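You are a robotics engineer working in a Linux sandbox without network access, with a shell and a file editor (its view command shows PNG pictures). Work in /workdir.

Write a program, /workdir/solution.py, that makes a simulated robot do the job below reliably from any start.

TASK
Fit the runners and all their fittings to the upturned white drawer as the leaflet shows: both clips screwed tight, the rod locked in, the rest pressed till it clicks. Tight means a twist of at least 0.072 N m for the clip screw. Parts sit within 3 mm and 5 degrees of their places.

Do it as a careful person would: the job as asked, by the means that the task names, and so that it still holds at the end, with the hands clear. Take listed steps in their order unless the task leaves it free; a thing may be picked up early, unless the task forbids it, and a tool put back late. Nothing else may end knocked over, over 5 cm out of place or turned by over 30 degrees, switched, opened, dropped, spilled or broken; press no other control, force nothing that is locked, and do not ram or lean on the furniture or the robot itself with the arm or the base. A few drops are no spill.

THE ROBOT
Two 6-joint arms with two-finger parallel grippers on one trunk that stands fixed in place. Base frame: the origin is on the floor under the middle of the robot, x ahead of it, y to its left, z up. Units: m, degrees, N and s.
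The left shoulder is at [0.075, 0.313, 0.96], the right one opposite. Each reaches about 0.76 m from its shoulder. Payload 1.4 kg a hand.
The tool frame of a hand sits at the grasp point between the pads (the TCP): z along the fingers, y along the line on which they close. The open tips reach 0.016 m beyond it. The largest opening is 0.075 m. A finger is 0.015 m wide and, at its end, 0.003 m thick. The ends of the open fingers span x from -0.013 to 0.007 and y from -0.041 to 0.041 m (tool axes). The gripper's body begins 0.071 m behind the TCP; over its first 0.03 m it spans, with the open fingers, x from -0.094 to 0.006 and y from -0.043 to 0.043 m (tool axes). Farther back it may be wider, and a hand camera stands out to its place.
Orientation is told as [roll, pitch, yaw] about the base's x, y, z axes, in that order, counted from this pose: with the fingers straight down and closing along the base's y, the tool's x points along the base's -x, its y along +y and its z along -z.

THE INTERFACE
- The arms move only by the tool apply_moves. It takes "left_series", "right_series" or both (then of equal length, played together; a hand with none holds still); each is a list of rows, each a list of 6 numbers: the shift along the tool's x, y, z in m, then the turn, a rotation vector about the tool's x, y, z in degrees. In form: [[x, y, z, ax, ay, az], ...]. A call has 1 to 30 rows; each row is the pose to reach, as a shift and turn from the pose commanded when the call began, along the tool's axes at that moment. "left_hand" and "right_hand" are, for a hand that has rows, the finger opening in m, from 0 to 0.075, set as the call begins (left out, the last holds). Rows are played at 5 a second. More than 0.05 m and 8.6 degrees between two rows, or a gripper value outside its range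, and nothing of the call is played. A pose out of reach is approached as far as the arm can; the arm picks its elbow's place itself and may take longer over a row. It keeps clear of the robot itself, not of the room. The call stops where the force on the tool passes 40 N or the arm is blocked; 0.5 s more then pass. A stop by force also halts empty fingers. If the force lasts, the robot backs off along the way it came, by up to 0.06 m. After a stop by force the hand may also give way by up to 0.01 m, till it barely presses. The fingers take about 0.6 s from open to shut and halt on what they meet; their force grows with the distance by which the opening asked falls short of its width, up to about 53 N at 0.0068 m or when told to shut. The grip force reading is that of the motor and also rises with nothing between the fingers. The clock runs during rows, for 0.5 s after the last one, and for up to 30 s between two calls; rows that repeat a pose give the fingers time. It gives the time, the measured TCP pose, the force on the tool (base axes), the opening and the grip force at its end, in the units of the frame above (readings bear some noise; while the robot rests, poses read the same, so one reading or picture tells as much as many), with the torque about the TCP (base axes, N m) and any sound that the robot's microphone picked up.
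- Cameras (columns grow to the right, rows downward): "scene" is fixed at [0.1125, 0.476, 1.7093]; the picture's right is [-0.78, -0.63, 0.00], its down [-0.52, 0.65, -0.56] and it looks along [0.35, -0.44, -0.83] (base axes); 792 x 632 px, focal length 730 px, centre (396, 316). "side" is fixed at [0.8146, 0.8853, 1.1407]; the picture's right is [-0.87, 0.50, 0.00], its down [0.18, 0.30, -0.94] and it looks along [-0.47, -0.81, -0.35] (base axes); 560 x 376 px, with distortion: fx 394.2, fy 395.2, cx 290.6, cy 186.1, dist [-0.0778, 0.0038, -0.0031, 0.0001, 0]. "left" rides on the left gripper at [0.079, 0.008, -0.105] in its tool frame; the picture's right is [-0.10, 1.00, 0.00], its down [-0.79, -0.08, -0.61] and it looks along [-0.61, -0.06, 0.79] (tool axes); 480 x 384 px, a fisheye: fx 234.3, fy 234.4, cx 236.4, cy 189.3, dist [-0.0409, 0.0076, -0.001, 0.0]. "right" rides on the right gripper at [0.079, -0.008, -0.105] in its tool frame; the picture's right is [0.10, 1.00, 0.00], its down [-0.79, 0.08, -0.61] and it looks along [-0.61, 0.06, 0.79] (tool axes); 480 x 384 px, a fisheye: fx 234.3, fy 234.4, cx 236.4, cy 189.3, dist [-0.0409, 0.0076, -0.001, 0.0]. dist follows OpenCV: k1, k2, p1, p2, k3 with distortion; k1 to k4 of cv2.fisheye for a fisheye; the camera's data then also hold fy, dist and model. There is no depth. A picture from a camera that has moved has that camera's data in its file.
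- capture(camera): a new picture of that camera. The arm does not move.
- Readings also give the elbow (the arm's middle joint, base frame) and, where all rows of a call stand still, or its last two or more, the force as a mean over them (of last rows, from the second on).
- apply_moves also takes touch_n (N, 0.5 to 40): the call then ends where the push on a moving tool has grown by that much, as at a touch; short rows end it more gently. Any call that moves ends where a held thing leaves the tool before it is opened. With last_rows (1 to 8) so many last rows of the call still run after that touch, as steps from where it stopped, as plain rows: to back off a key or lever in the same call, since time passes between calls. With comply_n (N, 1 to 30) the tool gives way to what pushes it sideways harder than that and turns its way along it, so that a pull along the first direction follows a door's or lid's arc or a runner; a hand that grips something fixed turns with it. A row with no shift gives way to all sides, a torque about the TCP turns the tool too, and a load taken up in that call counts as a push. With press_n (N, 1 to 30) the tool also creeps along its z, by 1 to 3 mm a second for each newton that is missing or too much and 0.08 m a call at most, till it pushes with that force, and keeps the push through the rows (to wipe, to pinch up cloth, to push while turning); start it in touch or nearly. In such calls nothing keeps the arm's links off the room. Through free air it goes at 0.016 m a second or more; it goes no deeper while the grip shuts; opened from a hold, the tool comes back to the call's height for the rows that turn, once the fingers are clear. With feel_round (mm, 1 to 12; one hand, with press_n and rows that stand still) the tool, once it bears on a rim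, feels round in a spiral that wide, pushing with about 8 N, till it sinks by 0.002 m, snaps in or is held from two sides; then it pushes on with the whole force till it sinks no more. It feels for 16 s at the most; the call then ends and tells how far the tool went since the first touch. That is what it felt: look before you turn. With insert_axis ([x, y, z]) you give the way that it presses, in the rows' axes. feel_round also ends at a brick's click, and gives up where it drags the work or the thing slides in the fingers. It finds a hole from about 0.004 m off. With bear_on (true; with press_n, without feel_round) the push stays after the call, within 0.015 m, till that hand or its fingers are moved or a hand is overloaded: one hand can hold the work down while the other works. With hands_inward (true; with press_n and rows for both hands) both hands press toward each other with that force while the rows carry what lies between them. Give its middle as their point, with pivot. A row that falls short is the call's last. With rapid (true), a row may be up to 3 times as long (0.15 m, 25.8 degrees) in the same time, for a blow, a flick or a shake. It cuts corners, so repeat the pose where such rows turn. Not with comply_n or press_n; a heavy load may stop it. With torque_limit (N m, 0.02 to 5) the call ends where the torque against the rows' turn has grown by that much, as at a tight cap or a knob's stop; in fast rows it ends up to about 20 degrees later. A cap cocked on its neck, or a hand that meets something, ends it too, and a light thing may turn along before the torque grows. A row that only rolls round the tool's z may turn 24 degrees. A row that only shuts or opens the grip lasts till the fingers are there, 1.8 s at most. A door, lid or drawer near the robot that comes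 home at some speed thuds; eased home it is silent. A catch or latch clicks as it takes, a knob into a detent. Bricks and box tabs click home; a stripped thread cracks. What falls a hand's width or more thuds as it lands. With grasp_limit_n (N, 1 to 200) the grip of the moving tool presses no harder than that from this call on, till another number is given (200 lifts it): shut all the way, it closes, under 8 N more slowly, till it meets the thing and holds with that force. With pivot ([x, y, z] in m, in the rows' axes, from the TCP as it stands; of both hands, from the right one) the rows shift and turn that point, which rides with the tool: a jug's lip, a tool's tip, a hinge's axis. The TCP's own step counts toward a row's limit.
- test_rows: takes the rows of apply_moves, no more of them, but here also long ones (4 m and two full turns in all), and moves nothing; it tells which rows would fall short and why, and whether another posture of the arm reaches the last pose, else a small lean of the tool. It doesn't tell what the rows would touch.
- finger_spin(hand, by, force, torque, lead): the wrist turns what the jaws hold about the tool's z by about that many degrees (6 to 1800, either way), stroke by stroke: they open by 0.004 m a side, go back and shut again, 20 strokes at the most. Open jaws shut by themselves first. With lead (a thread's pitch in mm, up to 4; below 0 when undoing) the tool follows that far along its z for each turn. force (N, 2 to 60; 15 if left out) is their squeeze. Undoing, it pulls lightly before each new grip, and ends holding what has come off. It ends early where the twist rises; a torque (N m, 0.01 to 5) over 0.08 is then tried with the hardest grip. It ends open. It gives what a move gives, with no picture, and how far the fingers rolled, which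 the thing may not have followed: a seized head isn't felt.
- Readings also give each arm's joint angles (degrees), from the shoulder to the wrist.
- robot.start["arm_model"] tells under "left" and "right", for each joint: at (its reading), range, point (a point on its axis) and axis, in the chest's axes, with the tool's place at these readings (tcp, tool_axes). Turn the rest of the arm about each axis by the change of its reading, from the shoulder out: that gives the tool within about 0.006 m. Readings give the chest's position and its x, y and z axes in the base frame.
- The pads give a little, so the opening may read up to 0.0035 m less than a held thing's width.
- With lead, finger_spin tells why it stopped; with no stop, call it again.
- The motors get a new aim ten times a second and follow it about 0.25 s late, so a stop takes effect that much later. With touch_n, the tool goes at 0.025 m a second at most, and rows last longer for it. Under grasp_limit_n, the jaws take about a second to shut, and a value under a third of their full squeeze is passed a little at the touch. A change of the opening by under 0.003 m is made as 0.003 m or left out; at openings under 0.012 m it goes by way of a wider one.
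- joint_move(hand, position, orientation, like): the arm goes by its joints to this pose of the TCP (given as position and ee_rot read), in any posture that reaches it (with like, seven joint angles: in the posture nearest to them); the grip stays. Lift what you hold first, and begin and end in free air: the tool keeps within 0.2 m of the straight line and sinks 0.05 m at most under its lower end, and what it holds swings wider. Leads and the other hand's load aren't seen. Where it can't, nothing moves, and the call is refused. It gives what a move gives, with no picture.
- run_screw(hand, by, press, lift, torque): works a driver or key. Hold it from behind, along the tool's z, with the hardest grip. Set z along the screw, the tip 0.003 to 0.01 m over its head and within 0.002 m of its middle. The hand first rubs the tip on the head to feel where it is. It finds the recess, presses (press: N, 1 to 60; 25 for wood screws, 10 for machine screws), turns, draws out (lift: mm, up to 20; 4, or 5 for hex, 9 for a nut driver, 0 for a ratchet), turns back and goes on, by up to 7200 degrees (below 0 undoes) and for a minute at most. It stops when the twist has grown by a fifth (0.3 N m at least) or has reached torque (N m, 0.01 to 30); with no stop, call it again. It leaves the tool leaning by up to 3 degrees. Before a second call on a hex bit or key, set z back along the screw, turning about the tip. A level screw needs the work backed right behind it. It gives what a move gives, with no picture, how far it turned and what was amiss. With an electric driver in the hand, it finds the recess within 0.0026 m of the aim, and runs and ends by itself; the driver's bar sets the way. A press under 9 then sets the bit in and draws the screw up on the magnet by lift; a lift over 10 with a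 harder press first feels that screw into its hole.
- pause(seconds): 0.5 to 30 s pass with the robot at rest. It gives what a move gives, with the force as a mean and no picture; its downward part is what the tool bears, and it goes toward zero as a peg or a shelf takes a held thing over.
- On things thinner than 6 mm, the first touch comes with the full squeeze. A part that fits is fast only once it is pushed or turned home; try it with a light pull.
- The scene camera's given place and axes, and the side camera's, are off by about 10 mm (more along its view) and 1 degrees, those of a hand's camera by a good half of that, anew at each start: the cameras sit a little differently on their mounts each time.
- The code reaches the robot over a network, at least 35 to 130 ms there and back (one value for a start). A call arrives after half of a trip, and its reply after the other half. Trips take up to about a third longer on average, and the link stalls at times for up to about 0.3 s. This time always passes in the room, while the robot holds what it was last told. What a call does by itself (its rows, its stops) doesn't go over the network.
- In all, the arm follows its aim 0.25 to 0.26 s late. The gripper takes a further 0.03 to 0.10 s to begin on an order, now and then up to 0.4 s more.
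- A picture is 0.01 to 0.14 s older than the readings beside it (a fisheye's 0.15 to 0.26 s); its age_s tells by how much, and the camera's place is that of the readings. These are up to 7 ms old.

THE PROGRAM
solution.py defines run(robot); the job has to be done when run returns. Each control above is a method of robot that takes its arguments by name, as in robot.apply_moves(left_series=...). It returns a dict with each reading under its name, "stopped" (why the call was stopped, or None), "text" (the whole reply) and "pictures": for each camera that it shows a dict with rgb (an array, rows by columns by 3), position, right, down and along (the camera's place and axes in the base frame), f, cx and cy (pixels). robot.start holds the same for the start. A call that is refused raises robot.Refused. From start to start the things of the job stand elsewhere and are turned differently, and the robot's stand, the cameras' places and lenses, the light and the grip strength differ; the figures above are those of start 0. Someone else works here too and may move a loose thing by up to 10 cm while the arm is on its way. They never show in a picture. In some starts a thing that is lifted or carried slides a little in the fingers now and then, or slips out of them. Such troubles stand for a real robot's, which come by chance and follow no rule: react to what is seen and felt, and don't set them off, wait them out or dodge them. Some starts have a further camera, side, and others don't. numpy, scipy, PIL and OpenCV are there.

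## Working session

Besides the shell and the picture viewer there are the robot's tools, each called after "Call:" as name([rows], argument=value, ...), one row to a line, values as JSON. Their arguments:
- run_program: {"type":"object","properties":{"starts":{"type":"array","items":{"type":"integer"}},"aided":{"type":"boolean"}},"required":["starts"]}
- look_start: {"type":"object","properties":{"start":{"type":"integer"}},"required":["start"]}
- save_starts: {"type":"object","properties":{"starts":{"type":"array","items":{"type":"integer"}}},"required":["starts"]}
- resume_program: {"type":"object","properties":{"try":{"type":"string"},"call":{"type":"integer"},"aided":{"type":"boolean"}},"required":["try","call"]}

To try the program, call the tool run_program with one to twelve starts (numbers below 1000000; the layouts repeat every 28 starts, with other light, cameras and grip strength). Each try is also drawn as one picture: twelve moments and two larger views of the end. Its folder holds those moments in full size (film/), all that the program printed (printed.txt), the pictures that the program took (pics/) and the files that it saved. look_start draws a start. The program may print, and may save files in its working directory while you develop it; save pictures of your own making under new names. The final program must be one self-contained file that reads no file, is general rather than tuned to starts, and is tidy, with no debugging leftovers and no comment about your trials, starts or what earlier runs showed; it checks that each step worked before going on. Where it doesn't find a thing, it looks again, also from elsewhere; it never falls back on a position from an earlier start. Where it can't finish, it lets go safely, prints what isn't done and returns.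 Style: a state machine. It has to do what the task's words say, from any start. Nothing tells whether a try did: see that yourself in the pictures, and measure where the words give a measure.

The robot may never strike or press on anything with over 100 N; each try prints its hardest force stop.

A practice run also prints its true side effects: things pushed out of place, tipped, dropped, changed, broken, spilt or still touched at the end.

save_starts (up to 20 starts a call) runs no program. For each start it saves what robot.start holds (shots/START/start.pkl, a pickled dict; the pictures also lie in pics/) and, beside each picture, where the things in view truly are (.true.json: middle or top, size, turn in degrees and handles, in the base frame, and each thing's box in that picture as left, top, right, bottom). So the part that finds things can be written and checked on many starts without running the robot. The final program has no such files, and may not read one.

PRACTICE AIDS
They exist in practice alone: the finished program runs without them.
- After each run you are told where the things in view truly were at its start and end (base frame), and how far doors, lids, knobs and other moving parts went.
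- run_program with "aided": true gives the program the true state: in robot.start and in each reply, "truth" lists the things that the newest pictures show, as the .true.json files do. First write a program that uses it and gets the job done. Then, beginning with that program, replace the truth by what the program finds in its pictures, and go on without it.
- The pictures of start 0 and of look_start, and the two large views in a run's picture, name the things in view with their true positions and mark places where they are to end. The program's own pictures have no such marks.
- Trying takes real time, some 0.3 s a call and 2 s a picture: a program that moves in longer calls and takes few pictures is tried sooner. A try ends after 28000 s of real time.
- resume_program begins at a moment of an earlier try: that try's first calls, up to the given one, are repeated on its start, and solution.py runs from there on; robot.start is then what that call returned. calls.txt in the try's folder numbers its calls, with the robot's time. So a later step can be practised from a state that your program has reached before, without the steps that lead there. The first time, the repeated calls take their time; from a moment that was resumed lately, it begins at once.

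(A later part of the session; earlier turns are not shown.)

```bash
cd /workdir && cat src/j_job.py
```

```text
# ---------------------------------------------------------------- the job

STEPS = (('clip',), ('screw',), ('lever', 'wheel'), ('runner',), ('damper', 'buffer'), ('bearing',), ('rod',), ('lock',))
SURVEY = ((-0.15, 0.38), (0.06, 0.44), (0.19, 0.33), (0.195, 0.13), (-0.185, 0.19))
WIDER_SURVEY = ((-0.06, 0.06), (0.06, 0.08), (-0.02, 0.2), (-0.08, 0.52), (0.13, 0.52), (0.24, 0.22), (0.22, 0.0), (-0.17, 0.03))
ENTRIES = {'clip': vec(5, 0, 0) * MM, 'runner': vec(4, -4, 0) * MM}
PUSHES = {'clip': (10,), 'runner': (16, 22, 26, 30, 34), 'rod': (6,), 'screw': ()}
MOST_TRIES, MOST_DABS = 12, 14
TIGHT, ROLL_SPRING, ROUND_HEAD = 0.072, 7.5, 0.019


class Trouble(Exception):
    """A move didn't go as planned."""


def must(done):
    if not done:
        raise Trouble


def raised(T, height, way=EZ):
    return shifted(T, height * way)


class Holes:
    """Where the holes may truly be, from where they are thought to be; they are less sure along the line of sight."""

    PLACES = np.array([[x, y, 0] for x in range(-20, 21) for y in range(-20, 21)]) * 0.25 * MM

    def __init__(self, along, spread):
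        miss = np.hypot(self.PLACES @ along / 0.001, self.PLACES @ np.cross(EZ, along) / 0.00065) / spread
        self.belief = np.exp(-0.5 * miss ** 2) + 0.12 * np.exp(-0.5 * (miss / 2.2) ** 2)

    def rule_out(self, place):
        self.belief *= 1 - 0.85 * np.exp(-0.5 * ((self.PLACES - place)[:, :2] ** 2).sum(1) / 0.0006 ** 2)

    def likeliest(self):
        return self.PLACES[cv2.GaussianBlur(self.belief.reshape(41, 41), (0, 0), 2.5).argmax()]


class Job:
    """The state machine. Each state is a method that returns the next one, or None when there is no more to do."""

    def __init__(self, robot, scene, board):
        self.robot, self.scene, self.ground = robot, scene, ground_heights()
        self.arms = {hand: Arm(robot, hand, board) for hand in SIGN}
        self.arm = self.arms['left']
        self.order = [p for i, kinds in enumerate(STEPS) for hand in ('left', 'right', 'right', 'left')[2 * (i % 2):][:2]
                      for kind in kinds for p in scene.parts if (p.kind.name, p.hand) == (kind, hand)]
        self.part = self.plan = self.held = self.target = None
        self.width, self.sure, self.rounds = 0.0, False, 0

    # ------------------------------------------------------------ moving and looking

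    def space(self, without=None):
        return Space(self.ground, self.scene.landmarks(without) + self.scene.surroundings(without)[1:])

    def load(self):
        return None if self.held is None else self.part.body(self.held)

    def use(self, hand):
        if self.arm.hand != hand:
            self.go(self.arm.rest, WIDEST)
            self.arm = self.arms[hand]

    def go(self, goal, opening=None, space=None):
        arm, load = self.arm, self.load()
        arm.opening = arm.opening if opening is None else max(opening, arm.opening)
        points = None if load is None else apply(load.T, load.shape.points[::3])
        stops, fault = route(arm, space or self.space(), goal, points)
        note('go', len(stops), fault)
        must(arm.glide(stops, opening))
        if arm.adrift:
            must(arm.settle(arm.calibration.true(goal)) and arm.glide([goal]))

    def hover(self, T, opening=None, lowest=0.012):
        """Goes to a free place above the tool pose T; gives the poses that lead down from there."""
        arm, load, way, space = self.arm, self.load(), approach(T), self.space()
        heights = lowest + np.arange(6) * 0.007
        p = T[:3, 3] + np.outer(heights, way)
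        R = np.repeat(T[None, :3, :3], len(p), 0)
        q, room = arm.calibration.joints_many(R, p)
        levels = space.clearance(arm.hand, R, p, q, arm.width if opening is None else opening, TRAVEL + 1)
        if load is not None:
            levels = np.minimum(levels, space.levels(apply(load.T, load.shape.points[::3]) @ R[0].T + p[:, None], 0, TRAVEL + 1))
        height = heights[np.argmax(levels - 0.01 * np.arange(len(p)) + 9 * np.minimum(room - 0.3, 0))]
        self.go(arm.joints_for(raised(T, height, way)), opening, space)
        return np.r_[height, np.linspace(height, 0, 2 + int(height / 0.007))[:-1]]

    def look(self):
        part = self.part if self.part is not None and self.part.state != 'slot' else None
        expected = self.arm.pose()
        view = look(self.arm, self.scene, part, self.load())
        note_view(self, view, expected)
        return view

    def look_at(self, point, distance, others=()):
        q = viewpoint(self.arm, self.space(), point, distance, [v.T[:3, 3] for v in others])
        if q is None:
            return []
        self.go(q, WIDEST)
        return [self.look()]

    def rise(self, height, opening=None):
        """Draws the hand straight up, shaking it so that it doesn't drag."""
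        arm, T = self.arm, self.arm.pose()
        way = EZ if self.held is not None else approach(T)
        poses = [raised(T, h, way) for h in np.r_[0.002, 0.005, np.linspace(0.009, height, 1 + int(height / 0.009))]]
        poses = [P for P, room in zip(poses, arm.calibration.joints_many(*stack(poses))[1]) if room > -1] or poses[:1]
        if arm.adrift:
            must(arm.settle(poses[-1], poses[:-1], opening))
        else:
            must(arm.play(arm.through(poses) + [arm.aim(arm.joints_for(poses[-1]))], opening))

    def reach(self, T, by=(), close=0.0015, **options):
        """Settles at T until the hand is that close to it; gives the distance that is left."""
        must(self.arm.settle(T, by, **options))
        for _ in range(3):
            if norm(self.arm.miss(T) * vec(1, 1, 0.8)) > close:
                must(self.arm.settle(T))
        note('reach', self.arm.miss(T) * 1e3, np.degrees(self.arm.bias) * 10)
        return norm(self.arm.miss(T))

    def refit(self, view, T, prior):
        """The score, cover and pose with which the part in hand or at rest fits a view near the pose T."""
        part, scene = self.part, self.scene
        body = part.body(T)
        fit = Fit([view], [body], scene.landmarks(part) + scene.surroundings(part), body.centre(), prior, None, (5, 3.5, 2.5, 1.5), 300)
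        return fit.score * (fit.count > 8), fit.M @ T

    def shows(self, view, T):
        """Whether the part's colour shows where it would at the pose T; None if the view can't tell."""
        body = self.part.body(T)
        drawn, shown = Patch(view, self.scene, self.part, body.centre(), body.shape.radius).cover(body)
        note('cover', drawn, shown)
        return None if drawn < 40 else bool(shown > 0.4 * drawn)

    def lose(self, place):
        self.part.state, self.part.hint, self.held, self.arm.burden = 'lost', place, None, 0.0
        return self.choose

    # ------------------------------------------------------------ finding the parts

    def survey(self):
        for hand in ('right', 'left'):
            self.use(hand)
            self.arm.find_mount(self.robot.start['pictures'][hand])
            must(self.arm.glide([self.arm.rest]))
            views = [self.look()] + self.tour(SURVEY)
            for part in self.scene.parts:
                if part.hand == hand:
                    drawn, shown = sum(Patch(v, self.scene, part, part.body().centre(), part.shape.radius).cover(part.body()) for v in views)
                    part.state = 'lost' if shown < 0.25 * drawn else 'slot'
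            note('missing', [p.name for p in self.scene.parts if p.state == 'lost'])
            self.identify(views, [p for p in self.scene.parts if p.hand == hand])
        return self.choose

    def tour(self, places):
        points = [vec(x, y * self.arm.side, 0) for x, y in places]
        space = self.space()
        return [v for point in points for v in self.look_at(point + (space.height(point) + 0.008) * EZ, 0.23)]

    def identify(self, views, parts):
        """Takes a closer look at whatever the views show that could be one of these parts, while any is lost."""
        spots = [(spot, k) for k, view in enumerate(views) for spot in spots_in(view, self.scene)]
        backing = [len({j for other, j in spots if other.family == spot.family and norm(other.place - spot.place) < 0.018})
                   for spot, _ in spots]
        spots = list(zip([spot for spot, _ in spots], backing))
        for _ in range(3 + 2 * sum(p.state == 'lost' for p in parts)):
            ranked = [(spot.unlike(p) - 2.0 * min(n, 3), spot) for spot, n in spots for p in parts if p.state == 'lost']
            unlike, spot = min(ranked, key=lambda r: r[0], default=(math.inf, None))
            if unlike > 5:
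                return
            found = self.inspect(spot.place, [p for p in parts if p.state == 'lost' and spot.unlike(p) < 14])
            note('spot', spot.place * 1e3, round(unlike, 1), found and found.name)
            points = spot.place[None] if found is None else apply(found.T, found.shape.points)
            spots = [(s, n) for s, n in spots if s.family != spot.family or np.linalg.norm(points - s.place, axis=1).min() > 0.012]

    def inspect(self, place, parts, views=()):
        """Looks at a place from several sides until it is clear which of the parts lies there, and how; gives that part."""
        views, best = list(views), None
        for count in range(2, 5):
            while len(views) < count:
                more = self.look_at(place, 0.15, views)
                if not more:
                    break
                views += more
            if not views:
                return None
            space = self.space()
            sightings = sorted((Sighting(p, views, self.scene, space, place) for p in parts), key=lambda s: -s.score)
            best = sightings[0]
            lead = min([best.lead] + [best.score - s.score for s in sightings[1:]])
            note('sighting', [(s.part.name, round(s.score, 2)) for s in sightings], round(lead, 2), best.T is not None and told_off(self, best.part, best.T))
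            if best.score < 0.25 or best.score < 0.4 and count > 2 or best.score > 0.6 and lead > 0.05 or len(views) < count:
                break
            place = best.part.body(best.T).centre()
        if best.score < 0.45:
            return None
        best.part.T, best.part.state, best.part.hint = best.T, 'loose', None
        return best.part

    def find(self):
        part, hint = self.part, self.part.hint
        other = 'right' if part.hand == 'left' else 'left'
        part.tries += 1
        if hint is not None:
            self.use(part.hand if hint[1] * part.side > -0.15 else other)
            views = []
            for distance in (0.2, 0.25):
                if part.state == 'lost':
                    views += self.look_at(hint, distance, views)
                    self.identify(views, [part])
            if part.state == 'lost':
                self.inspect(hint, [part])
        for hand, places in ((part.hand, SURVEY), (part.hand, WIDER_SURVEY), (other, SURVEY + WIDER_SURVEY)):
            if part.state == 'lost':
                self.use(hand)
                views = self.tour(places)
                drawn, shown = sum(Patch(v, self.scene, part, part.slot[:3, 3], 2 * part.shape.radius).cover(part.body(part.slot)) for v in views)
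                if drawn > 100 and shown > 0.55 * drawn and not part.failed:
                    part.T, part.state = part.slot, 'slot'
                self.identify(views, [p for p in self.scene.parts if p.hand == part.hand])
        part.hint = None
        part.tries += 3 * (part.state == 'lost')
        return self.choose

    # ------------------------------------------------------------ taking and carrying

    def choose(self):
        self.part = part = next((p for p in self.order if p.state != 'home'), None)
        if part is None:
            return self.review
        note_part(self)
        if part.tries > MOST_TRIES:
            return None
        if part.state == 'lost':
            return self.find
        self.use(part.hand)
        return self.tighten if part.state == 'set' and part.kind.name == 'screw' else self.take

    def take(self):
        part, arm = self.part, self.arm
        part.tries += 1
        self.plan = Plan(arm, part, self.space(part))
        take = self.plan.take(part.failed)
        note_take(self, take)
        if take is None:
            return self.lose(part.body().centre())
        top = apply(part.T, part.hull)[:, 2].max() - apply(take.tool, TIP * EZ)[2]
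        heights = self.hover(take.tool, take.opening, min(max(top, 0.006), 0.022) + 0.007)
        view = self.look()
        if part.state == 'loose' or part.kind.name == 'rod':
            prior = stiffness((0.0015, 0.0015, 0.0012), (1.5, 1.5, 4)) if part.state == 'loose' else stiffness((0.01, 0.0004, 0.0004), 0.3)
        else:
            prior = stiffness(0.0004, 0.7)
        score, T = self.refit(view, part.T, prior)
        shown = self.shows(view, T)
        note('hover', round(score, 2), shown, off(T, part.T), told_off(self, part, T))
        if shown is False or score < (0.2 if shown else 0.3) or part.apart(T, part.T) > 0.006:
            return self.lose(part.body().centre())
        M, part.T = T @ inv(part.T), T
        tool, way = M @ take.tool, approach(take.tool)
        if self.reach(tool, [raised(tool, h, way) for h in heights]) > 0.003:
            part.failed.append(take.tool)
            self.rise(heights[0])
            return self.lose(part.body().centre()) if part.state == 'loose' else self.choose
        must(arm.hold(4, 0.0, grasp_limit_n=200))
        note('shut', arm.width, take.width, arm.squeeze)
        if arm.width < 0.003:
            part.failed.append(take.tool)
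            must(arm.hold(3, take.opening))
            self.rise(heights[0])
            return self.lose(part.body().centre())
        fitting = -0.0042 < arm.width - take.width < 0.001
        self.sure, self.width = part.state != 'loose' and fitting, max(arm.width + MM, take.width * fitting)
        seated, part.state, self.held = part.state == 'set', 'held', take.held
        view = self.look()
        self.held = self.squared(inv(view.tool) @ M @ take.lying, take.held)
        self.sure = self.see_held(view, 2.0 if take.skewed else 1.0, True) or self.sure
        part.failed += [] if self.sure else [take.tool]
        arm.burden, arm.burden_at, arm.heard, self.rounds = part.kind.weight, apply(self.held, part.balance), [], 0
        if seated:
            self.target = part.nearest(part.seat, view.tool @ self.held)
            return self.press
        self.rise(0.012 + (0.012 if part.kind.name in ('screw', 'rod') else 0.004))
        return self.carry

    @staticmethod
    def squared(held, planned):
        """The part's pose in the hand once the pads have turned and pushed it to lie flat between them."""
        axis, middle = planned[1, :3], apply(inv(planned), GRIP_POINT)
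        swing = np.cross(held[:3, :3] @ axis, EY)
        held = nudge(np.r_[0, 0, 0, unit(swing) * math.asin(min(norm(swing), 1))], apply(held, middle)) @ held
        return shifted(held, -apply(held, middle)[1] * EY)

    def see_held(self, view, doubt=1.0, resting=False):
        """Corrects the part's pose in the hand from a view; tells whether the view showed it convincingly."""
        part, tool = self.part, view.tool
        fixed, R, pivot = self.scene.landmarks(part) + self.scene.surroundings(part), tool[:3, :3], apply(tool, GRIP_POINT)
        body = part.body(tool @ self.held)
        prior = stiffness(vec(0.7 * doubt, 0.25, 0.7 * doubt) * MM, (0.6, 1.5 * doubt, 0.6), R)
        ray = unit(pivot - view.T[:3, 3])
        prior[:3, :3] += np.outer(EZ, EZ) / (0.35 * doubt * MM) ** 2 if resting else np.outer(ray, ray) / (0.12 * MM) ** 2
        best = Fit([view], [body], fixed, pivot, prior, None, (4, 2.5, 1.5), 300)
        first = best.score
        if best.score < 0.5:
            prior = stiffness((0.003, 0.0003, 0.003), (0.8, 20, 0.8), R)
            for swing in (0, -15, 15, -35, 35):
                turned_by = nudge(np.r_[0, 0, 0, R[:, 1] * math.radians(swing)], pivot)
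                for start in best_swings(view, [body.moved(turned_by)], fixed, 12, keep=1 + (swing == 0)):
                    shift = (apply(start, pivot) - pivot) @ R * vec(1, 0, 1) @ R.T
                    fit = Fit([view], [body], fixed, pivot, prior, shifted(turned_by, shift), (5, 3.5, 2.5, 1.5), 300)
                    if fit.score > max(best.score, first + 0.12, 0.42) and fit.count > 15:
                        best = fit
        note('held', round(first, 2), round(best.score, 2), best.count, off(inv(tool) @ best.M @ body.T, self.held), told_off(self, part, best.M @ body.T))
        if best.score > 0.25 and best.count > 8:
            self.held = inv(tool) @ best.M @ body.T
        return best.score > 0.33 and best.count > 8

    def holding(self):
        must(self.arm.width > 0.003)

    def carry(self):
        self.holding()
        place = self.plan.leave(self.held, self.width, self.sure)
        note_leave(self, place)
        if place is None:
            self.target = raised(self.arm.pose() @ self.held, -0.01)
            return self.lay
        self.target = place[0]
        return self.insert if place[1] else self.lay

    def lay(self):
        """Lays the held part down, to take it anew."""
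        part, arm, space = self.part, self.arm, self.space()
        tool = self.target @ inv(self.held)
        heights = self.hover(tool)
        self.holding()
        self.see_held(self.look())
        corners = apply(tool @ self.held, part.hull)
        tips = skin_at(tool[None, :3, :3], tool[None, :3, 3], self.width + 0.007)[0]
        points = np.vstack([corners, tips])
        clear = points[:, 2] - space.height(points)
        tool = raised(tool, -clear.min())
        must(arm.land(tool, points[clear.argmin()], 0.5, [raised(tool, h) for h in heights]))
        self.release()
        place = part.body().centre()
        note('laid', place * 1e3, told(self, part, place))
        return self.choose if self.inspect(place, [part]) else self.lose(place)

    def release(self):
        part, arm, T, space = self.part, self.arm, self.arm.pose(), self.space()
        gaps = np.minimum(self.width + 2 * vec(6, 3.5, 1.7) * MM, WIDEST)
        levels = space.clearance(arm.hand, *stack([raised(T, MM)] * 3), np.tile(arm.q, (3, 1)), gaps, 2)
        part.T, part.state, self.held, arm.burden = T @ self.held, 'loose', None, 0.0
        must(arm.hold(2, gaps[np.argmax(levels + vec(0, 0.1, 0.2) * (levels == 0))]))
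        self.rise(0.028)

    # ------------------------------------------------------------ fitting

    def at(self, height, aside=0.0):
        """The tool's pose for the held part this high over its seat."""
        return shifted(self.target, height * EZ + aside) @ inv(self.held)

    def offset(self):
        """Where the held part's pegs are, from where they are to be."""
        return apply(self.arm.pose() @ self.held, self.part.pegs) - apply(self.target, self.part.pegs)

    def push(self, steps, aside=0.0, rest=1):
        """Pushes the held part straight down, shaking; each step is a height and a force."""
        arm, point = self.arm, apply(self.target, self.part.pegs) + aside
        path = [arm.pushing(self.at(height, aside), -force * EZ, point) for height, force in steps]
        return arm.play(arm.shaken(path, 1.15 * (-1.0) ** np.arange(len(path))) + path[-1:] * rest)

    def insert(self):
        """Dabs the pegs where their holes most likely are, until they sink in."""
        part, arm, depth = self.part, self.arm, self.part.kind.depth
        entry = ENTRIES.get(part.kind.name, 0 * EZ) * vec(1, part.side, 1)
        heights = self.hover(self.at(depth + 0.003, entry), lowest=0.006)
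        self.holding()
        view = self.look()
        if not self.see_held(view) and self.rounds:
            self.sure = False
            return self.carry
        if len(heights) > 4:
            must(arm.settle(self.at(depth + 0.008, entry), [self.at(depth + 0.003 + h, entry) for h in heights[:-1]]))
            view, heights = self.look(), heights[-1:]
            self.see_held(view)
        holes = Holes(unit((apply(self.target, part.pegs) - view.T[:3, 3]) * vec(1, 1, 0) + 1e-6), 1 + 0.6 * self.rounds)
        drift, point = np.zeros(6), apply(self.target, part.pegs)
        for dab in range(MOST_DABS):
            aside = holes.likeliest()
            swing = nudge(np.r_[0, 0, 0, 0, 0, (0, 1, 0, -1)[dab % 4] * (dab > 5) * 0.0007 / part.shape.radius], point)
            way = [self.at(depth + 0.003 + h, aside + entry * min(h / 0.005, 1)) for h in heights]
            must(arm.land(swing @ self.at(depth, aside), point + aside, 2.5, way, drift))
            if self.offset()[2] < depth - 0.0011:
                must(self.push([(self.offset()[2] - h * MM, f) for h, f in ((0.5, 3), (1, 4), (1.5, 4))], self.offset() * vec(1, 1, 0)))
            self.holding()
            offset = self.offset()
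            note('dab', aside * 1e3, off(arm.pose() @ self.held, self.target), told(self, part, self.target[:3, 3]))
            if offset[2] < depth - 0.0026:
                return self.press
            touching = offset[2] < depth + 0.0026
            heights = () if touching else (0.012, 0.012, 0.006, 0.003)
            if touching:
                drift += 0.55 * np.clip(arm.q - arm.joints_for(swing @ self.at(offset[2], aside)), -PLAY, PLAY)
                holes.rule_out(offset)
            if dab % 4 == 1 or not touching:
                self.see_landed(touching)
        self.rise(0.02)
        self.rounds += 1
        self.sure = self.rounds < 2
        return self.carry

    def see_landed(self, touching):
        """Looks at the held part; the height at which it touches tells how far it is from the camera."""
        view = self.look()
        self.see_held(view)
        if touching:
            ray = unit(apply(view.tool, GRIP_POINT) - view.T[:3, 3])
            slide = np.clip(self.part.kind.depth - self.offset()[2], -0.002, 0.002) * ray * ray[2] / (ray[2] ** 2 + 0.15)
            self.held = inv(view.tool) @ shifted(view.tool @ self.held, 0.6 * slide)

    def press(self):
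        """Pushes the part home in the grip, until it clicks."""
        part, arm, name, force = self.part, self.arm, self.part.kind.name, 3.0
        if name in ('screw', 'rod'):
            must(self.push([(h, 2) for h in np.linspace(self.offset()[2], part.kind.stands, 6)] + [(part.kind.stands, 3)] * 2))
        for goal in PUSHES.get(name, (17, 22, 27, 31)):
            if self.clicked():
                break
            height = np.clip(self.offset()[2], 0, part.kind.depth)
            done = self.push(zip(np.linspace(height, 0.5 * MM, 5), np.linspace(force, goal, 5)), rest=2)
            force = goal if done else 0.0
            note('push', goal, off(arm.pose() @ self.held, self.target), arm.force, arm.heard, told(self, part, self.target[:3, 3]))
            if not done:
                break
        if force > 3:
            self.push([(max(self.offset()[2], 0), f) for f in np.linspace(force, 4 if name == 'runner' else 1.5, 5)[1:]])
        self.holding()
        self.release()
        return self.check

    def clicked(self):
        sounds = [s for s in self.arm.heard if s in ('snap', 'click', 'pop')]
        return bool(sounds) and sounds[-1] != 'pop'

    def check(self):
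        """Looks whether the part that was let go sits in its place."""
        part, name = self.part, self.part.kind.name
        expected = raised(self.target, part.kind.stands)
        view = self.look()
        score, T = self.refit(view, expected, stiffness((0.0007, 0.0007, 0.0015), 1.5))
        note('check', round(score, 2), off(T, expected), self.arm.heard, told(self, part, self.target[:3, 3]))
        if self.clicked():
            part.T, part.state = self.target, 'home'
        elif score < 0.25 or part.apart(T, expected) > 0.0035:
            return self.lose(part.body(expected).centre())
        elif name in ('clip', 'rod'):
            part.T, part.state = self.target, 'home'
        else:
            part.T, part.state = raised(expected, MM * (name != 'screw')), 'set'
        return self.choose

    def strokes(self, space):
        """Tool poses at the screw's head, from the start to the end of the longest turn that the hand can make."""
        arm, best = self.arm, []
        for lean in (12, 6, 18, 0):
            R = np.array([turn(EZ, yaw) @ turn(EY, -lean) @ DOWN for yaw in range(220, -221, -10)])
            p = self.part.seat[:3, 3] + 0.0012 * EZ + math.sin(math.radians(lean)) * 0.003 * EZ - R @ vec(0.002 + lean / 12e3, 0, TIP)
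            q, room = arm.calibration.joints_many(R, p)
            free = (room > 3) & (space.clearance(arm.hand, R, p + 0.001 * EZ, q, 0.016, 2) > 1)
            runs = [run[free[run]] for run in np.split(np.arange(len(R)), np.flatnonzero(~free))]
            run = max(runs, key=len)
            run = run[max(len(run) - 21, 0) // 2:][:21]
            if len(run) > len(best) + 2:
                best = [pose(R[i], p[i]) for i in run]
        return best

    def tighten(self):
        """Turns the screw in by its head, stroke by stroke, until it resists with well over the twist asked."""
        part, arm = self.part, self.arm
        part.tries += 1
        poses = self.strokes(self.space(part))
        note('strokes', len(poses), poses and between(poses[0][:3, 2], -EZ))
        must(len(poses) > 3)
        way = [raised(poses[0], h) for h in self.hover(poses[0], ROUND_HEAD, 0.014)]
        self.look()
        back, squeeze, turned_by = [], 42, 0
        for stroke in range(480 // len(poses)):
            self.reach(poses[0], way, 0.0022, opening=ROUND_HEAD, first=back, rapid=True)
            must(arm.hold(3, 0.0, grasp_limit_n=squeeze))
            gripped, free = 0.006 < arm.width < 0.0105, True
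            if gripped:
                path = arm.led([arm.joints_for(T) for T in poses[::-2][::-1]])
                free = arm.play(path + path[-1:], rapid=True, torque_limit=0.1)
                turned_by += 10 * len(poses) - 15
            note('stroke', turned_by, free, arm.width, arm.squeeze, arm.miss(poses[-1]) * 1e3, told(self, part, part.seat[:3, 3]))
            if not gripped or not free or turned_by > 2500:
                must(arm.hold(2, ROUND_HEAD))
                self.rise(0.012)
                if gripped and self.twist(poses[len(poses) // 2], squeeze) > 1.25 * TIGHT:
                    part.T, part.state = part.seat, 'home'
                    return self.choose
                squeeze = 200 if turned_by > 2300 else squeeze
                back, way = [], [raised(poses[0], h) for h in self.hover(poses[0], ROUND_HEAD, 0.012)]
                self.look()
            else:
                lift = 0.011 - 0.005 * min(turned_by / 2200, 1)
                back = [solve(arm.hand, arm.command)] * 2 + arm.led([arm.joints_for(raised(T, lift)) for T in poses[-1:] + poses[::-2]])
                way = [raised(poses[0], 0.005)]
        self.target, arm.heard = part.seat, []
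        return self.check

    def twist(self, T, squeeze):
        """The twist with which the screw resists, told by how much farther the wrist trails when the fingers grip it."""
        arm, head = self.arm, self.part.seat[:3, 3]

        def trail(start, degrees):
            poses = [nudge(np.r_[0, 0, 0, 0, 0, -math.radians(degrees + a)], head) @ start for a in (2, 4, 6, 6)]
            must(arm.play([arm.aim(arm.joints_for(P)) for P in poses]))
            return solve(arm.hand, arm.command)[5] - arm.q[5]

        self.go(arm.joints_for(raised(T, 0.012)))
        empty = [trail(raised(T, 0.012), a) for a in (0, 6)]
        self.reach(T, [raised(T, h) for h in (0.012, 0.009, 0.005)])
        must(arm.hold(3, 0.0, grasp_limit_n=squeeze))
        loaded = [trail(T, a) for a in (0, 6, 12)]
        note('twist', np.degrees(empty) * 10, np.degrees(loaded) * 10, arm.reply[arm.hand + '_moment'][2], told(self, self.part, head))
        must(arm.hold(2, ROUND_HEAD))
        self.rise(0.02)
        return ROLL_SPRING * (np.mean(loaded) - np.mean(empty))

    # ------------------------------------------------------------ ending

    def review(self):
        return None

    def recover(self):
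        """Gets clear after a move was stopped, and goes on with the part if it is still in the hand."""
        part, arm = self.part, self.arm
        if part is not None:
            part.tries += 1
        place = apply(arm.pose(), GRIP_POINT)
        arm.hold(3)
        if self.held is not None and arm.width > 0.003:
            self.rise(0.025)
            return self.carry if part.tries <= MOST_TRIES else self.lay
        if self.held is not None or part is not None and part.state == 'lost':
            self.lose(place * vec(1, 1, 0) + (self.space().height(place) + 0.006) * EZ)
        self.rise(0.03, min(arm.width + 0.008, WIDEST))
        return self.survey if part is None else self.choose

    def leave(self):
        self.go(self.arm.rest, None if self.held is not None else WIDEST)


def run(robot):
    scene = Scene()
    board = find_board(robot.start['pictures'], scene)
    if board is None:
        print('Nothing is done: the board with the drawer was not found.')
        return
    job = Job(robot, scene, board)
    state, troubles = job.survey, 0
    while state is not None and troubles < 40:
        try:
            state = state()
        except (Trouble, robot.Refused):
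            state, troubles = job.recover, troubles + 1
    job.leave()
    left = [part.name for part in job.order if part.state != 'home']
    print('Not fitted: ' + ', '.join(left) if left else 'All parts are fitted.')
```

```bash
cd /workdir && cat src/h_grasp.py
```

```text
# ---------------------------------------------------------------- ways to hold a part

GRIP_POINT = vec(1, 0, 7) * MM
TAKING_GAPS = ((7, 7, 0.0), (4.5, 4.5, 0.4), (2.7, 2.7, 1.3), (1.2, 6, 2.2), (6, 1.2, 2.2))
LEAVING_GAPS = ((3.5, 3.5, 0.0), (1.7, 1.7, 0.8))
TIGHTNESS = vec(np.inf, 4.0, 1.8, 0.7, 0.0)
REGRASP = 5.0
SLANTS = attitudes(range(0, 66, 5), 10)
STAGES = [(-0.09, 0.3), (-0.11, 0.23), (-0.03, 0.23), (0.0, 0.31), (-0.03, 0.02), (0.07, 0.25), (-0.1, 0.34), (0.04, 0.03)]


def pad_lines():
    """Places on and round a pad in mm: x, z, how far the pad recedes there, and 1 on its rim, 2 inside, 0 beside it."""
    profile, rows = np.array(FINGER)[::-1], []
    for z in (12.7, 10.6, 8.6, 6.6, 4.5, 2, -1, -5, -11, -19, -30, -44, -60):
        near, far, recess = (np.interp(z, profile[:, 0], profile[:, k]) for k in (1, 2, 3))
        for x in np.linspace(far + 0.3, near - 0.3, 2 + int((near - far) / (2.6 if z > -3 else 9))):
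            rows.append([x, z, recess, 0 if z > 11 else 1 + (-3 < z < 9 and far + 1.5 < x < near - 1.5)])
        rows += [[x, z, recess, 0] for x in (far - 2, near + 2)]
    return np.array(rows, np.float32)


PAD = pad_lines()


def extents(solids, points, axis):
    """Where lines through the points, along an axis of the solids' frame, first enter and last leave them."""
    low, high = np.full(len(points), np.inf), np.full(len(points), -np.inf)
    for s in solids:
        across = np.delete(np.arange(3), axis)
        at = np.flatnonzero(((points >= s.V.min(0)) & (points <= s.V.max(0)))[:, across].all(1))
        slope = np.where(np.abs(s.N[:, axis]) < 1e-6, 1e-6, s.N[:, axis])
        t = -(points[at][:, across] @ s.N[:, across].T + s.D) / slope
        enter, leave = t[:, slope < 0].max(1), t[:, slope > 0].min(1)
        at, enter, leave = at[enter < leave], enter[enter < leave], leave[enter < leave]
        low[at], high[at] = np.minimum(low[at], enter), np.maximum(high[at], leave)
    return low, high


class Grips:
    """Tool poses in a part's frame that hold it, with the width held, the width to pass over and a cost."""

    def __init__(self, R, p, width, span, cost, attitude):
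        self.R, self.p, self.width, self.span, self.cost, self.attitude = R, p, width, span, cost, attitude

    def __len__(self):
        return len(self.p)

    @staticmethod
    def single(held, width):
        G = inv(held)
        return Grips(G[None, :3, :3], G[None, :3, 3], vec(width), vec(width), vec(0), np.zeros(1, int))

    @staticmethod
    def of(part):
        solids = [s for s in part.shape.solids if not s.flat]
        main = np.vstack([s.V for s in solids[:3 if part.kind.name == 'bearing' else 1]])
        low, high = np.maximum(main.min(0), -0.078), np.minimum(main.max(0), 0.078)
        if part.kind.name == 'damper':
            solids = solids[:-1]
        elif part.kind.name == 'screw':
            low[2] = -0.006
        steps = [np.linspace(a + MM, b - MM, 7 if b - a > 0.012 else 5) for a, b in zip(low, high)]
        along = None if part.axis is None else int(part.axis.argmax())
        found = []
        for axis in range(3) if along is None else (1, along):
            u, v = np.delete(np.arange(3), axis)
            spots = np.array([a * np.eye(3)[u] + b * np.eye(3)[v] for a in steps[u] for b in steps[v]])
            for sign in (1, -1)[:1 if axis == 1 and len(part.twins) > 1 else 2]:
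                for swing in range(0, 1 if axis == along else 360, 10):
                    y = sign * np.eye(3)[axis]
                    z = turn(y, swing) @ np.eye(3)[u]
                    found.append(Grips._tried(part, solids, np.c_[np.cross(y, z), y, z], spots, axis, len(found)))
        return Grips(*map(np.concatenate, zip(*found)))

    @staticmethod
    def _tried(part, solids, R, spots, axis, attitude):
        p = spots - R @ GRIP_POINT
        lines = p[:, None] + (PAD[:, :2] * MM) @ R[:, ::2].T
        low, high = (e.reshape(len(p), -1) for e in extents(solids, lines.reshape(-1, 3), axis))
        low, high, on, inner = low + PAD[:, 2] * MM, high - PAD[:, 2] * MM, PAD[:, 3] > 0, PAD[:, 3] > 1
        bottom, top = np.minimum(low[:, on].min(1), 1), np.maximum(high[:, on].max(1), -1)
        both = (low < bottom[:, None] + 0.4 * MM) & (high > top[:, None] - 0.4 * MM)
        middle, count = (top + bottom) / 2, (both & inner).sum(1)
        span = 2 * np.maximum(high.max(1) - middle, middle - low.min(1))
        p[:, axis] += middle
        palm = (part.shape.points[::4] - p[:, None]) @ R
        clear = ~((palm[..., 2] < -0.06) & (palm[..., 0] > -0.1) & (palm[..., 0] < 0.11)).any(1)
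        keep = np.flatnonzero((count > 1) & (span < WIDEST - 0.004) & (top - bottom > 0.003) & clear)
        touch = both[keep] & on
        centre = touch @ PAD[:, :2] / touch.sum(1, keepdims=True)
        spread = np.sqrt((touch * ((PAD[:, :2] - centre[:, None]) ** 2).sum(2)).sum(1) / touch.sum(1))
        depth = TIP / MM - np.where(touch, PAD[:, 1], 99).min(1)
        lever = np.linalg.norm(np.delete(spots[keep] - part.balance, axis, 1), axis=1) / (0.6 * part.shape.radius + 0.004)
        cost = 2.5 / spread + 8 / depth ** 2 + 1.5 * (np.abs(centre[:, 0] - 1) / 6) ** 3 + 0.6 * lever ** 2 - 0.7
        return np.repeat(R[None], len(keep), 0), p[keep], (top - bottom)[keep], span[keep], cost, np.full(len(keep), attitude)


def opened(R, p, slack, a, b, sinking):
    """Where the hand stands with the gaps a and b, in mm, beside a part; a sinking one stands higher until it shuts."""
    lift = sinking * np.abs(R[..., 2, 1]) * (slack / 2 + np.where(R[..., 2, 1] < 0, a, b) * MM)
    return p + R[..., 1] * (a - b) * MM / 2 + lift[..., None] * EZ


def rate(arm, space, R, p, width, span, gaps, rise=0.0, sinking=False):
    """The cost of standing at each tool pose with the fingers round a part, and the number of the best gaps."""
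    cost, choice = np.full(len(p), np.inf), np.zeros(len(p), int)
    at = np.flatnonzero(R[:, 2, 2] < -0.3)
    if len(at):
        q, room = arm.calibration.joints_many(R[at], p[at])
        at, q, room = at[room > 2], q[room > 2], room[room > 2]
    if len(at) and rise:
        room = np.minimum(room, arm.calibration.joints_many(R[at], p[at] + rise * EZ)[1])
        at, q, room = at[room > 2], q[room > 2], room[room > 2]
    if not len(at):
        return cost, choice
    shut = space.clearance(arm.hand, R[at], p[at], q, width[at])
    for k, (a, b, price) in enumerate(gaps):
        i = np.flatnonzero((cost[at] > price + TIGHTNESS[shut]) & (span[at] + (a + b) * MM < WIDEST))
        if len(i):
            j = at[i]
            stand = opened(R[j], p[j], span[j] - width[j], a, b, sinking)
            level = space.clearance(arm.hand, R[j], stand, q[i], span[j] + (a + b) * MM)
            total = price + TIGHTNESS[np.minimum(level, shut[i])]
            choice[j[total < cost[j]]] = k
            cost[j] = np.minimum(cost[j], total)
    cost[at] += np.maximum(6 / room - 0.4, 0) + 1.5 * R[at, 2, 1] ** 2
    return cost, choice


def pinches(points, middle, radius, R):
    """Places at which the tool, turned by R, pinches a body of these points: turns, places, widths, spans and costs."""
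    up = approach(pose(R))
    across = np.cross(R[:, 1], up)
    sides = np.linspace(*np.clip(np.percentile((points - middle) @ across, (15, 85)), -0.06, 0.06), 5)
    p = np.array([middle + s * across + h * up for s in sides for h in (-0.007, -0.0045, -0.002, 0, 0.002)]) - R @ GRIP_POINT
    x, y, z = ((points @ R)[None] - (p @ R)[:, None]).astype(np.float32).transpose(2, 0, 1)
    depth = TIP - z
    inside = np.minimum(np.minimum(depth, 0.0068 - x), 0.75 * (x + 0.003 + 0.9 * depth))
    (low, high), (first, last), (inner, outer) = ((np.where(m, y, 1).min(1), np.where(m, y, -1).max(1))
                                                  for m in (inside > 0, inside > -0.002, (inside > 0) & (depth > 0.003)))
    keep = (outer - inner > 0.004) & (high - low < 0.06)
    ends = [(inside > 0) & (np.abs(y - end[:, None]) < 0.0008) for end in (low, high)]
    a, b = (np.c_[(x * m).sum(1), (z * m).sum(1)] / np.maximum(m.sum(1), 1)[:, None] for m in ends)
    width, centre = np.maximum(high - low, MM), (high + low) / 2
    lever = np.linalg.norm(((middle - p) @ R)[:, ::2] - (a + b) / 2, axis=1) / (0.6 * radius + 0.004)
    slant = np.linalg.norm(a - b, axis=1) / width
    cost = 3 * slant ** 2 + ((width - outer + inner) / 0.002) ** 2 + 1.5 * lever ** 2
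    keep &= cost < 6
    span = 2 * np.maximum(last - centre, centre - first)
    return np.repeat(R[None], keep.sum(), 0), (p + np.outer(centre, R[:, 1]))[keep], width[keep], span[keep], cost[keep]


def placed(grips, R, p):
    """The grips' tool poses for a part at each of these poses, and the number of the grip in each."""
    return (R[:, None] @ grips.R).reshape(-1, 3, 3), (grips.p @ R.transpose(0, 2, 1) + p[:, None]).reshape(-1, 3), \
        np.tile(np.arange(len(grips)), len(R))


def turned(R, p, turns, pivots):
    return turns @ R, pivots + (turns @ (p - pivots)[..., None])[..., 0]


def approach(T):
    """The way up from a grip that keeps the pads sliding along the part."""
    return unit(EZ - T[2, 1] * T[:3, 1])


class Plan:
    """Chooses grips that bring a part home, by way of laying it down and taking it anew where one grip won't do."""

    def __init__(self, arm, part, space):
        if part.grips is None:
            part.grips = Grips.of(part)
        self.arm, self.part, self.space, self.grips = arm, part, space, part.grips
        self.onward = self.at_seat(self.grips).min(0)
        self.stages = self.values = None

    def at_seat(self, grips):
        """The cost of bringing the part home with each grip, for each of its turns that look the same."""
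        part = self.part
        at = part.seat[:3, 3] + part.kind.stands * EZ
        R, p, g = placed(grips, part.seat[:3, :3] @ part.twins, np.tile(at, (len(part.twins), 1)))
        cost = rate(self.arm, self.space, R, p, grips.width[g], grips.span[g], LEAVING_GAPS, part.kind.depth + 0.006)[0]
        overhang = np.linalg.norm((R @ (WRIST - GRIP_POINT))[:, :2], axis=1)
        aside = np.linalg.norm((grips.p + grips.R @ GRIP_POINT - part.pegs)[g, :2], axis=1) / (0.012 + 0.1 * part.shape.radius)
        return (cost + 3 * (1 + R[:, 2, 2]) + 5 * overhang + 0.6 * np.minimum(aside, 1.5) ** 2).reshape(len(part.twins), -1)

    def _stances(self, grips, down, margin, tilted):
        """Tool poses for the part lying on the plane z = 0, or held a little short of that; their costs, grips and turns."""
        part = self.part
        turns = facing(down) @ part.twins
        R, p, g = placed(grips, turns, -turns @ part.balance)
        twin = np.repeat(np.arange(len(turns)), len(grips))
        keep = (R[:, 2, 2] < -0.15) & (np.abs(R[:, 2, 1]) < (0.9 if part.axis is None or len(grips) == 1 else 0.3))
        R, p, g, twin = R[keep], p[keep], g[keep], twin[keep]
        lean = np.cross(R[:, :, 2], -EZ) + 1e-9
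        lean = lean / np.linalg.norm(lean, axis=1, keepdims=True) * math.radians(tilted * min(16, max(margin - 7, 0)))
        lean = Rotation.from_rotvec(lean).as_matrix() if len(R) else R
        R, p = turned(R, p, lean, 0 * p)
        p[:, 2] += 0.0015 * tilted - ((lean @ turns[twin])[:, 2] @ (part.hull - part.balance).T).min(1)
        sides = SKIN[:, 3] * R[:, 2, 1:2] * (grips.span[g, None] / 2 + 0.003)
        heights = (R[:, 2] @ SKIN[:, :3].T * MM + p[:, 2:] + sides) / MM
        level = sum((heights > np.take(HEADROOM, k + SKIN[:, 4].astype(int))).all(1) for k in range(4))
        keep = level > 0
        return R[keep], p[keep], TIGHTNESS[level[keep]] + 1.2 * tilted, g[keep], twin[keep]

    def _on_stages(self, grips, rest, gaps, tilted):
        """For each stage of this rest and each grip: the cost of standing there, and the tool poses that were judged."""
        stages = [s for s in self.stages if s[0] == rest]
        R, p, flat, g, twin = self._stances(grips, *self.part.rests[rest], tilted)
        costs = np.full((len(stages), len(grips)), np.inf)
        if not len(p) or not stages:
            return costs, []
        order = np.argsort(flat + 0.3 * grips.cost[g])
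        _, first, member = np.unique((twin * 1000 + grips.attitude[g])[order], return_index=True, return_inverse=True)
        first, member = order[first], member[np.argsort(order)]
        frames = np.array([s[1] for s in stages])
        Rs, ps, _ = placed(Grips(R[first], p[first], *[None] * 4), frames[:, :3, :3], frames[:, :3, 3])
        each = np.tile(g[first], len(stages))
        cost = rate(self.arm, self.space, Rs, ps, grips.width[each], grips.span[each], gaps, 0.02)[0].reshape(len(stages), -1)
        cost = cost[:, member] + flat - np.minimum(flat[first][member], cost[:, member])
        np.minimum.at(costs, (np.arange(len(stages))[:, None], g), cost)
        return costs, [frame @ pose(R[i], p[i]) for frame, i in zip(frames, cost.argmin(1))]

    def _find_stages(self):
        """Flat free places where the part can lie: the rest, a frame on the ground and the part's pose."""
        part, space, self.stages, places = self.part, self.space, [], 0
        for x, y in STAGES:
            at, before = vec(x, y * self.arm.side, 0), len(self.stages)
            at[2] = (BOARD_TOP if y > 0.15 else FLOOR_TOP) * MM
            if places == 4 or y < 0.15 and list(PAINTS)[main_paint(part)] in ('ivory', 'steel', 'grey'):
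                continue
            for rest, (down, margin) in enumerate(part.rests):
                for yaw in range(0, 360 * (margin > 9), 30):
                    frame, R = pose(turn(EZ, yaw), at), facing(down)
                    T = frame @ pose(R, -R @ part.balance - EZ * (R[2] @ (part.hull - part.balance).T).min())
                    points = apply(T, part.shape.points[::5])
                    if np.abs(space.height(points, 5) - HEADROOM[5] * MM - at[2]).max() < 0.002:
                        self.stages.append((rest, frame, T))
            places += len(self.stages) > before
        self.stages.sort(key=lambda s: s[0])

    def widen(self):
        """Works out what it costs to get home from each stage, and with each grip by way of a stage."""
        if self.stages is not None:
            return
        self._find_stages()
        self.values = np.zeros(0)
        if not self.stages:
            return
        rests = range(len(self.part.rests))
        take = np.vstack([self._on_stages(self.grips, rest, TAKING_GAPS[1:2], 0)[0] for rest in rests]) + self.grips.cost
        lay = np.min([np.vstack([self._on_stages(self.grips, rest, LEAVING_GAPS[:1], tilted)[0] for rest in rests])
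                      for tilted in (0, 1)], 0)
        risk = np.array([REGRASP + 25 / self.part.rests[s[0]][1] for s in self.stages])
        for _ in range(4):
            self.values = (take + self.onward).min(1) + risk
            self.onward = np.minimum(self.onward, (lay + self.values[:, None]).min(0))

    def _best(self, R, p, width, span, cost, failed, sinking=False):
        """Of these tool poses round the part: the number, the open hand's pose, the opening and the cost of the best, or None."""
        if not len(p):
            return None
        more, choice = rate(self.arm, self.space, R, p, width, span, TAKING_GAPS, 0.02, sinking)
        cost = cost + more + 1.0 * (1 + R[:, 2, 2])
        for T in failed:
            cost += 4 * np.exp((np.sum(R * T[:3, :3], (1, 2)) - 3) / 0.15)
        for i in np.argsort(cost)[:min(np.isfinite(cost).sum(), 60)]:
            a, b, _ = TAKING_GAPS[choice[i]]
            tool, opening = pose(R[i], opened(R[i], p[i], span[i] - width[i], a, b, sinking)), span[i] + (a + b) * MM
            if self.open_above(tool, opening):
                return i, tool, opening, cost[i]
        return None

    def _gripping(self, failed):
        """The best of the grips that hold the part squarely."""
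        part, grips, twins = self.part, self.grips, self.part.twins
        R, p, g = placed(grips, part.T[:3, :3] @ twins, np.tile(part.T[:3, 3], (len(twins), 1)))
        at = np.flatnonzero((R[:, 2, 2] < -0.3) & np.isfinite(self.onward[g]))
        g = g[at]
        found = self._best(R[at], p[at], grips.width[g], grips.span[g], grips.cost[g] + self.onward[g], failed)
        if found is None:
            return None
        i, tool, opening, cost = found
        lying = part.T @ pose(twins[at[i] // len(grips)])
        return Take(tool, opening, grips.width[g[i]], inv(pose(grips.R[g[i]], grips.p[g[i]])), lying, cost, False)

    def _snatching(self, failed):
        """The best way to pinch the part anyhow, only to carry it to where it can be gripped squarely."""
        part, R = self.part, SLANTS[np.abs(SLANTS[:, 2, 1]) < 0.75]
        points = apply(part.T, part.shape.points[::1 + len(part.shape.points) // 350]).astype(np.float32)
        middle = apply(part.T, part.balance)
        nearest = points[np.linalg.norm(points - self.arm.calibration.base[:3, 3] - shoulder(self.arm.hand), axis=1).argmin()]
        R = R[self.arm.calibration.joints_many(R, (middle + nearest) / 2 - R @ GRIP_POINT)[1] > 1]
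        R = R[np.argsort(2 * R[:, 2, 1] ** 2 + R[:, 2, 2] + np.random.default_rng(len(failed)).uniform(0, 1.5, len(R)))[:900]]
        found = [pinches(points, middle, part.shape.radius, attitude) for attitude in R]
        if not found:
            return None
        R, p, width, span, cost = map(np.concatenate, zip(*found))
        found = self._best(R, p, width, span, cost + REGRASP + 3, failed, True)
        if found is None:
            return None
        i, tool, opening, cost = found
        return Take(tool, opening, width[i], inv(pose(R[i], p[i])) @ part.T, part.T, cost, True)

    def open_above(self, T, opening):
        p = T[:3, 3] + np.outer((0.004, 0.01, 0.018, 0.026), approach(T))
        R = np.repeat(T[None, :3, :3], len(p), 0)
        q, room = self.arm.calibration.joints_many(R, p)
        return room.min() > 0.5 and self.space.clearance(self.arm.hand, R, p, q, opening, 1).all()

    def take(self, failed=()):
        """The best way to take the part from where it lies, or None; failed lists tool poses that didn't work."""
        best = self._gripping(failed)
        if best is None or best.cost > REGRASP + 3:
            self.widen()
            best = self._gripping(failed)
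        if self.part.state == 'loose' and (best is None or best.cost > 2 * REGRASP + 3 - len(failed)):
            best = min(filter(None, (best, self._snatching(failed))), key=lambda take: take.cost, default=None)
        return best

    def leave(self, held, width, home=True):
        """Where the held part is to go: its pose, and whether that is its seat. None if there is no place for it."""
        grip, part = Grips.single(held, width), self.part
        direct = self.at_seat(grip)[:, 0] + (0 if home else np.inf)
        options = [(direct.min() - 2, part.seat @ pose(part.twins[direct.argmin()]), True)]
        if direct.min() > REGRASP + 3:
            self.widen()
            for rest in range(len(part.rests)):
                values = np.minimum(self.values[[s[0] == rest for s in self.stages]], 40)
                for tilted in (0, 0.5, 1):
                    costs, tools = self._on_stages(grip, rest, LEAVING_GAPS, tilted)
                    options += [(cost + value, tool @ held, False) for cost, value, tool in zip(costs[:, 0], values, tools)]
        best = min(options, key=lambda option: option[0])
        return best[1:] if np.isfinite(best[0]) else None


class Take:
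    """A planned grip: the tool's pose and opening, the width held, the part's pose in the hand and where it lies."""

    def __init__(self, tool, opening, width, held, lying, cost, rough):
        self.tool, self.opening, self.width, self.held = tool, opening, width, held
        self.lying, self.cost, self.rough = lying, cost, rough
```

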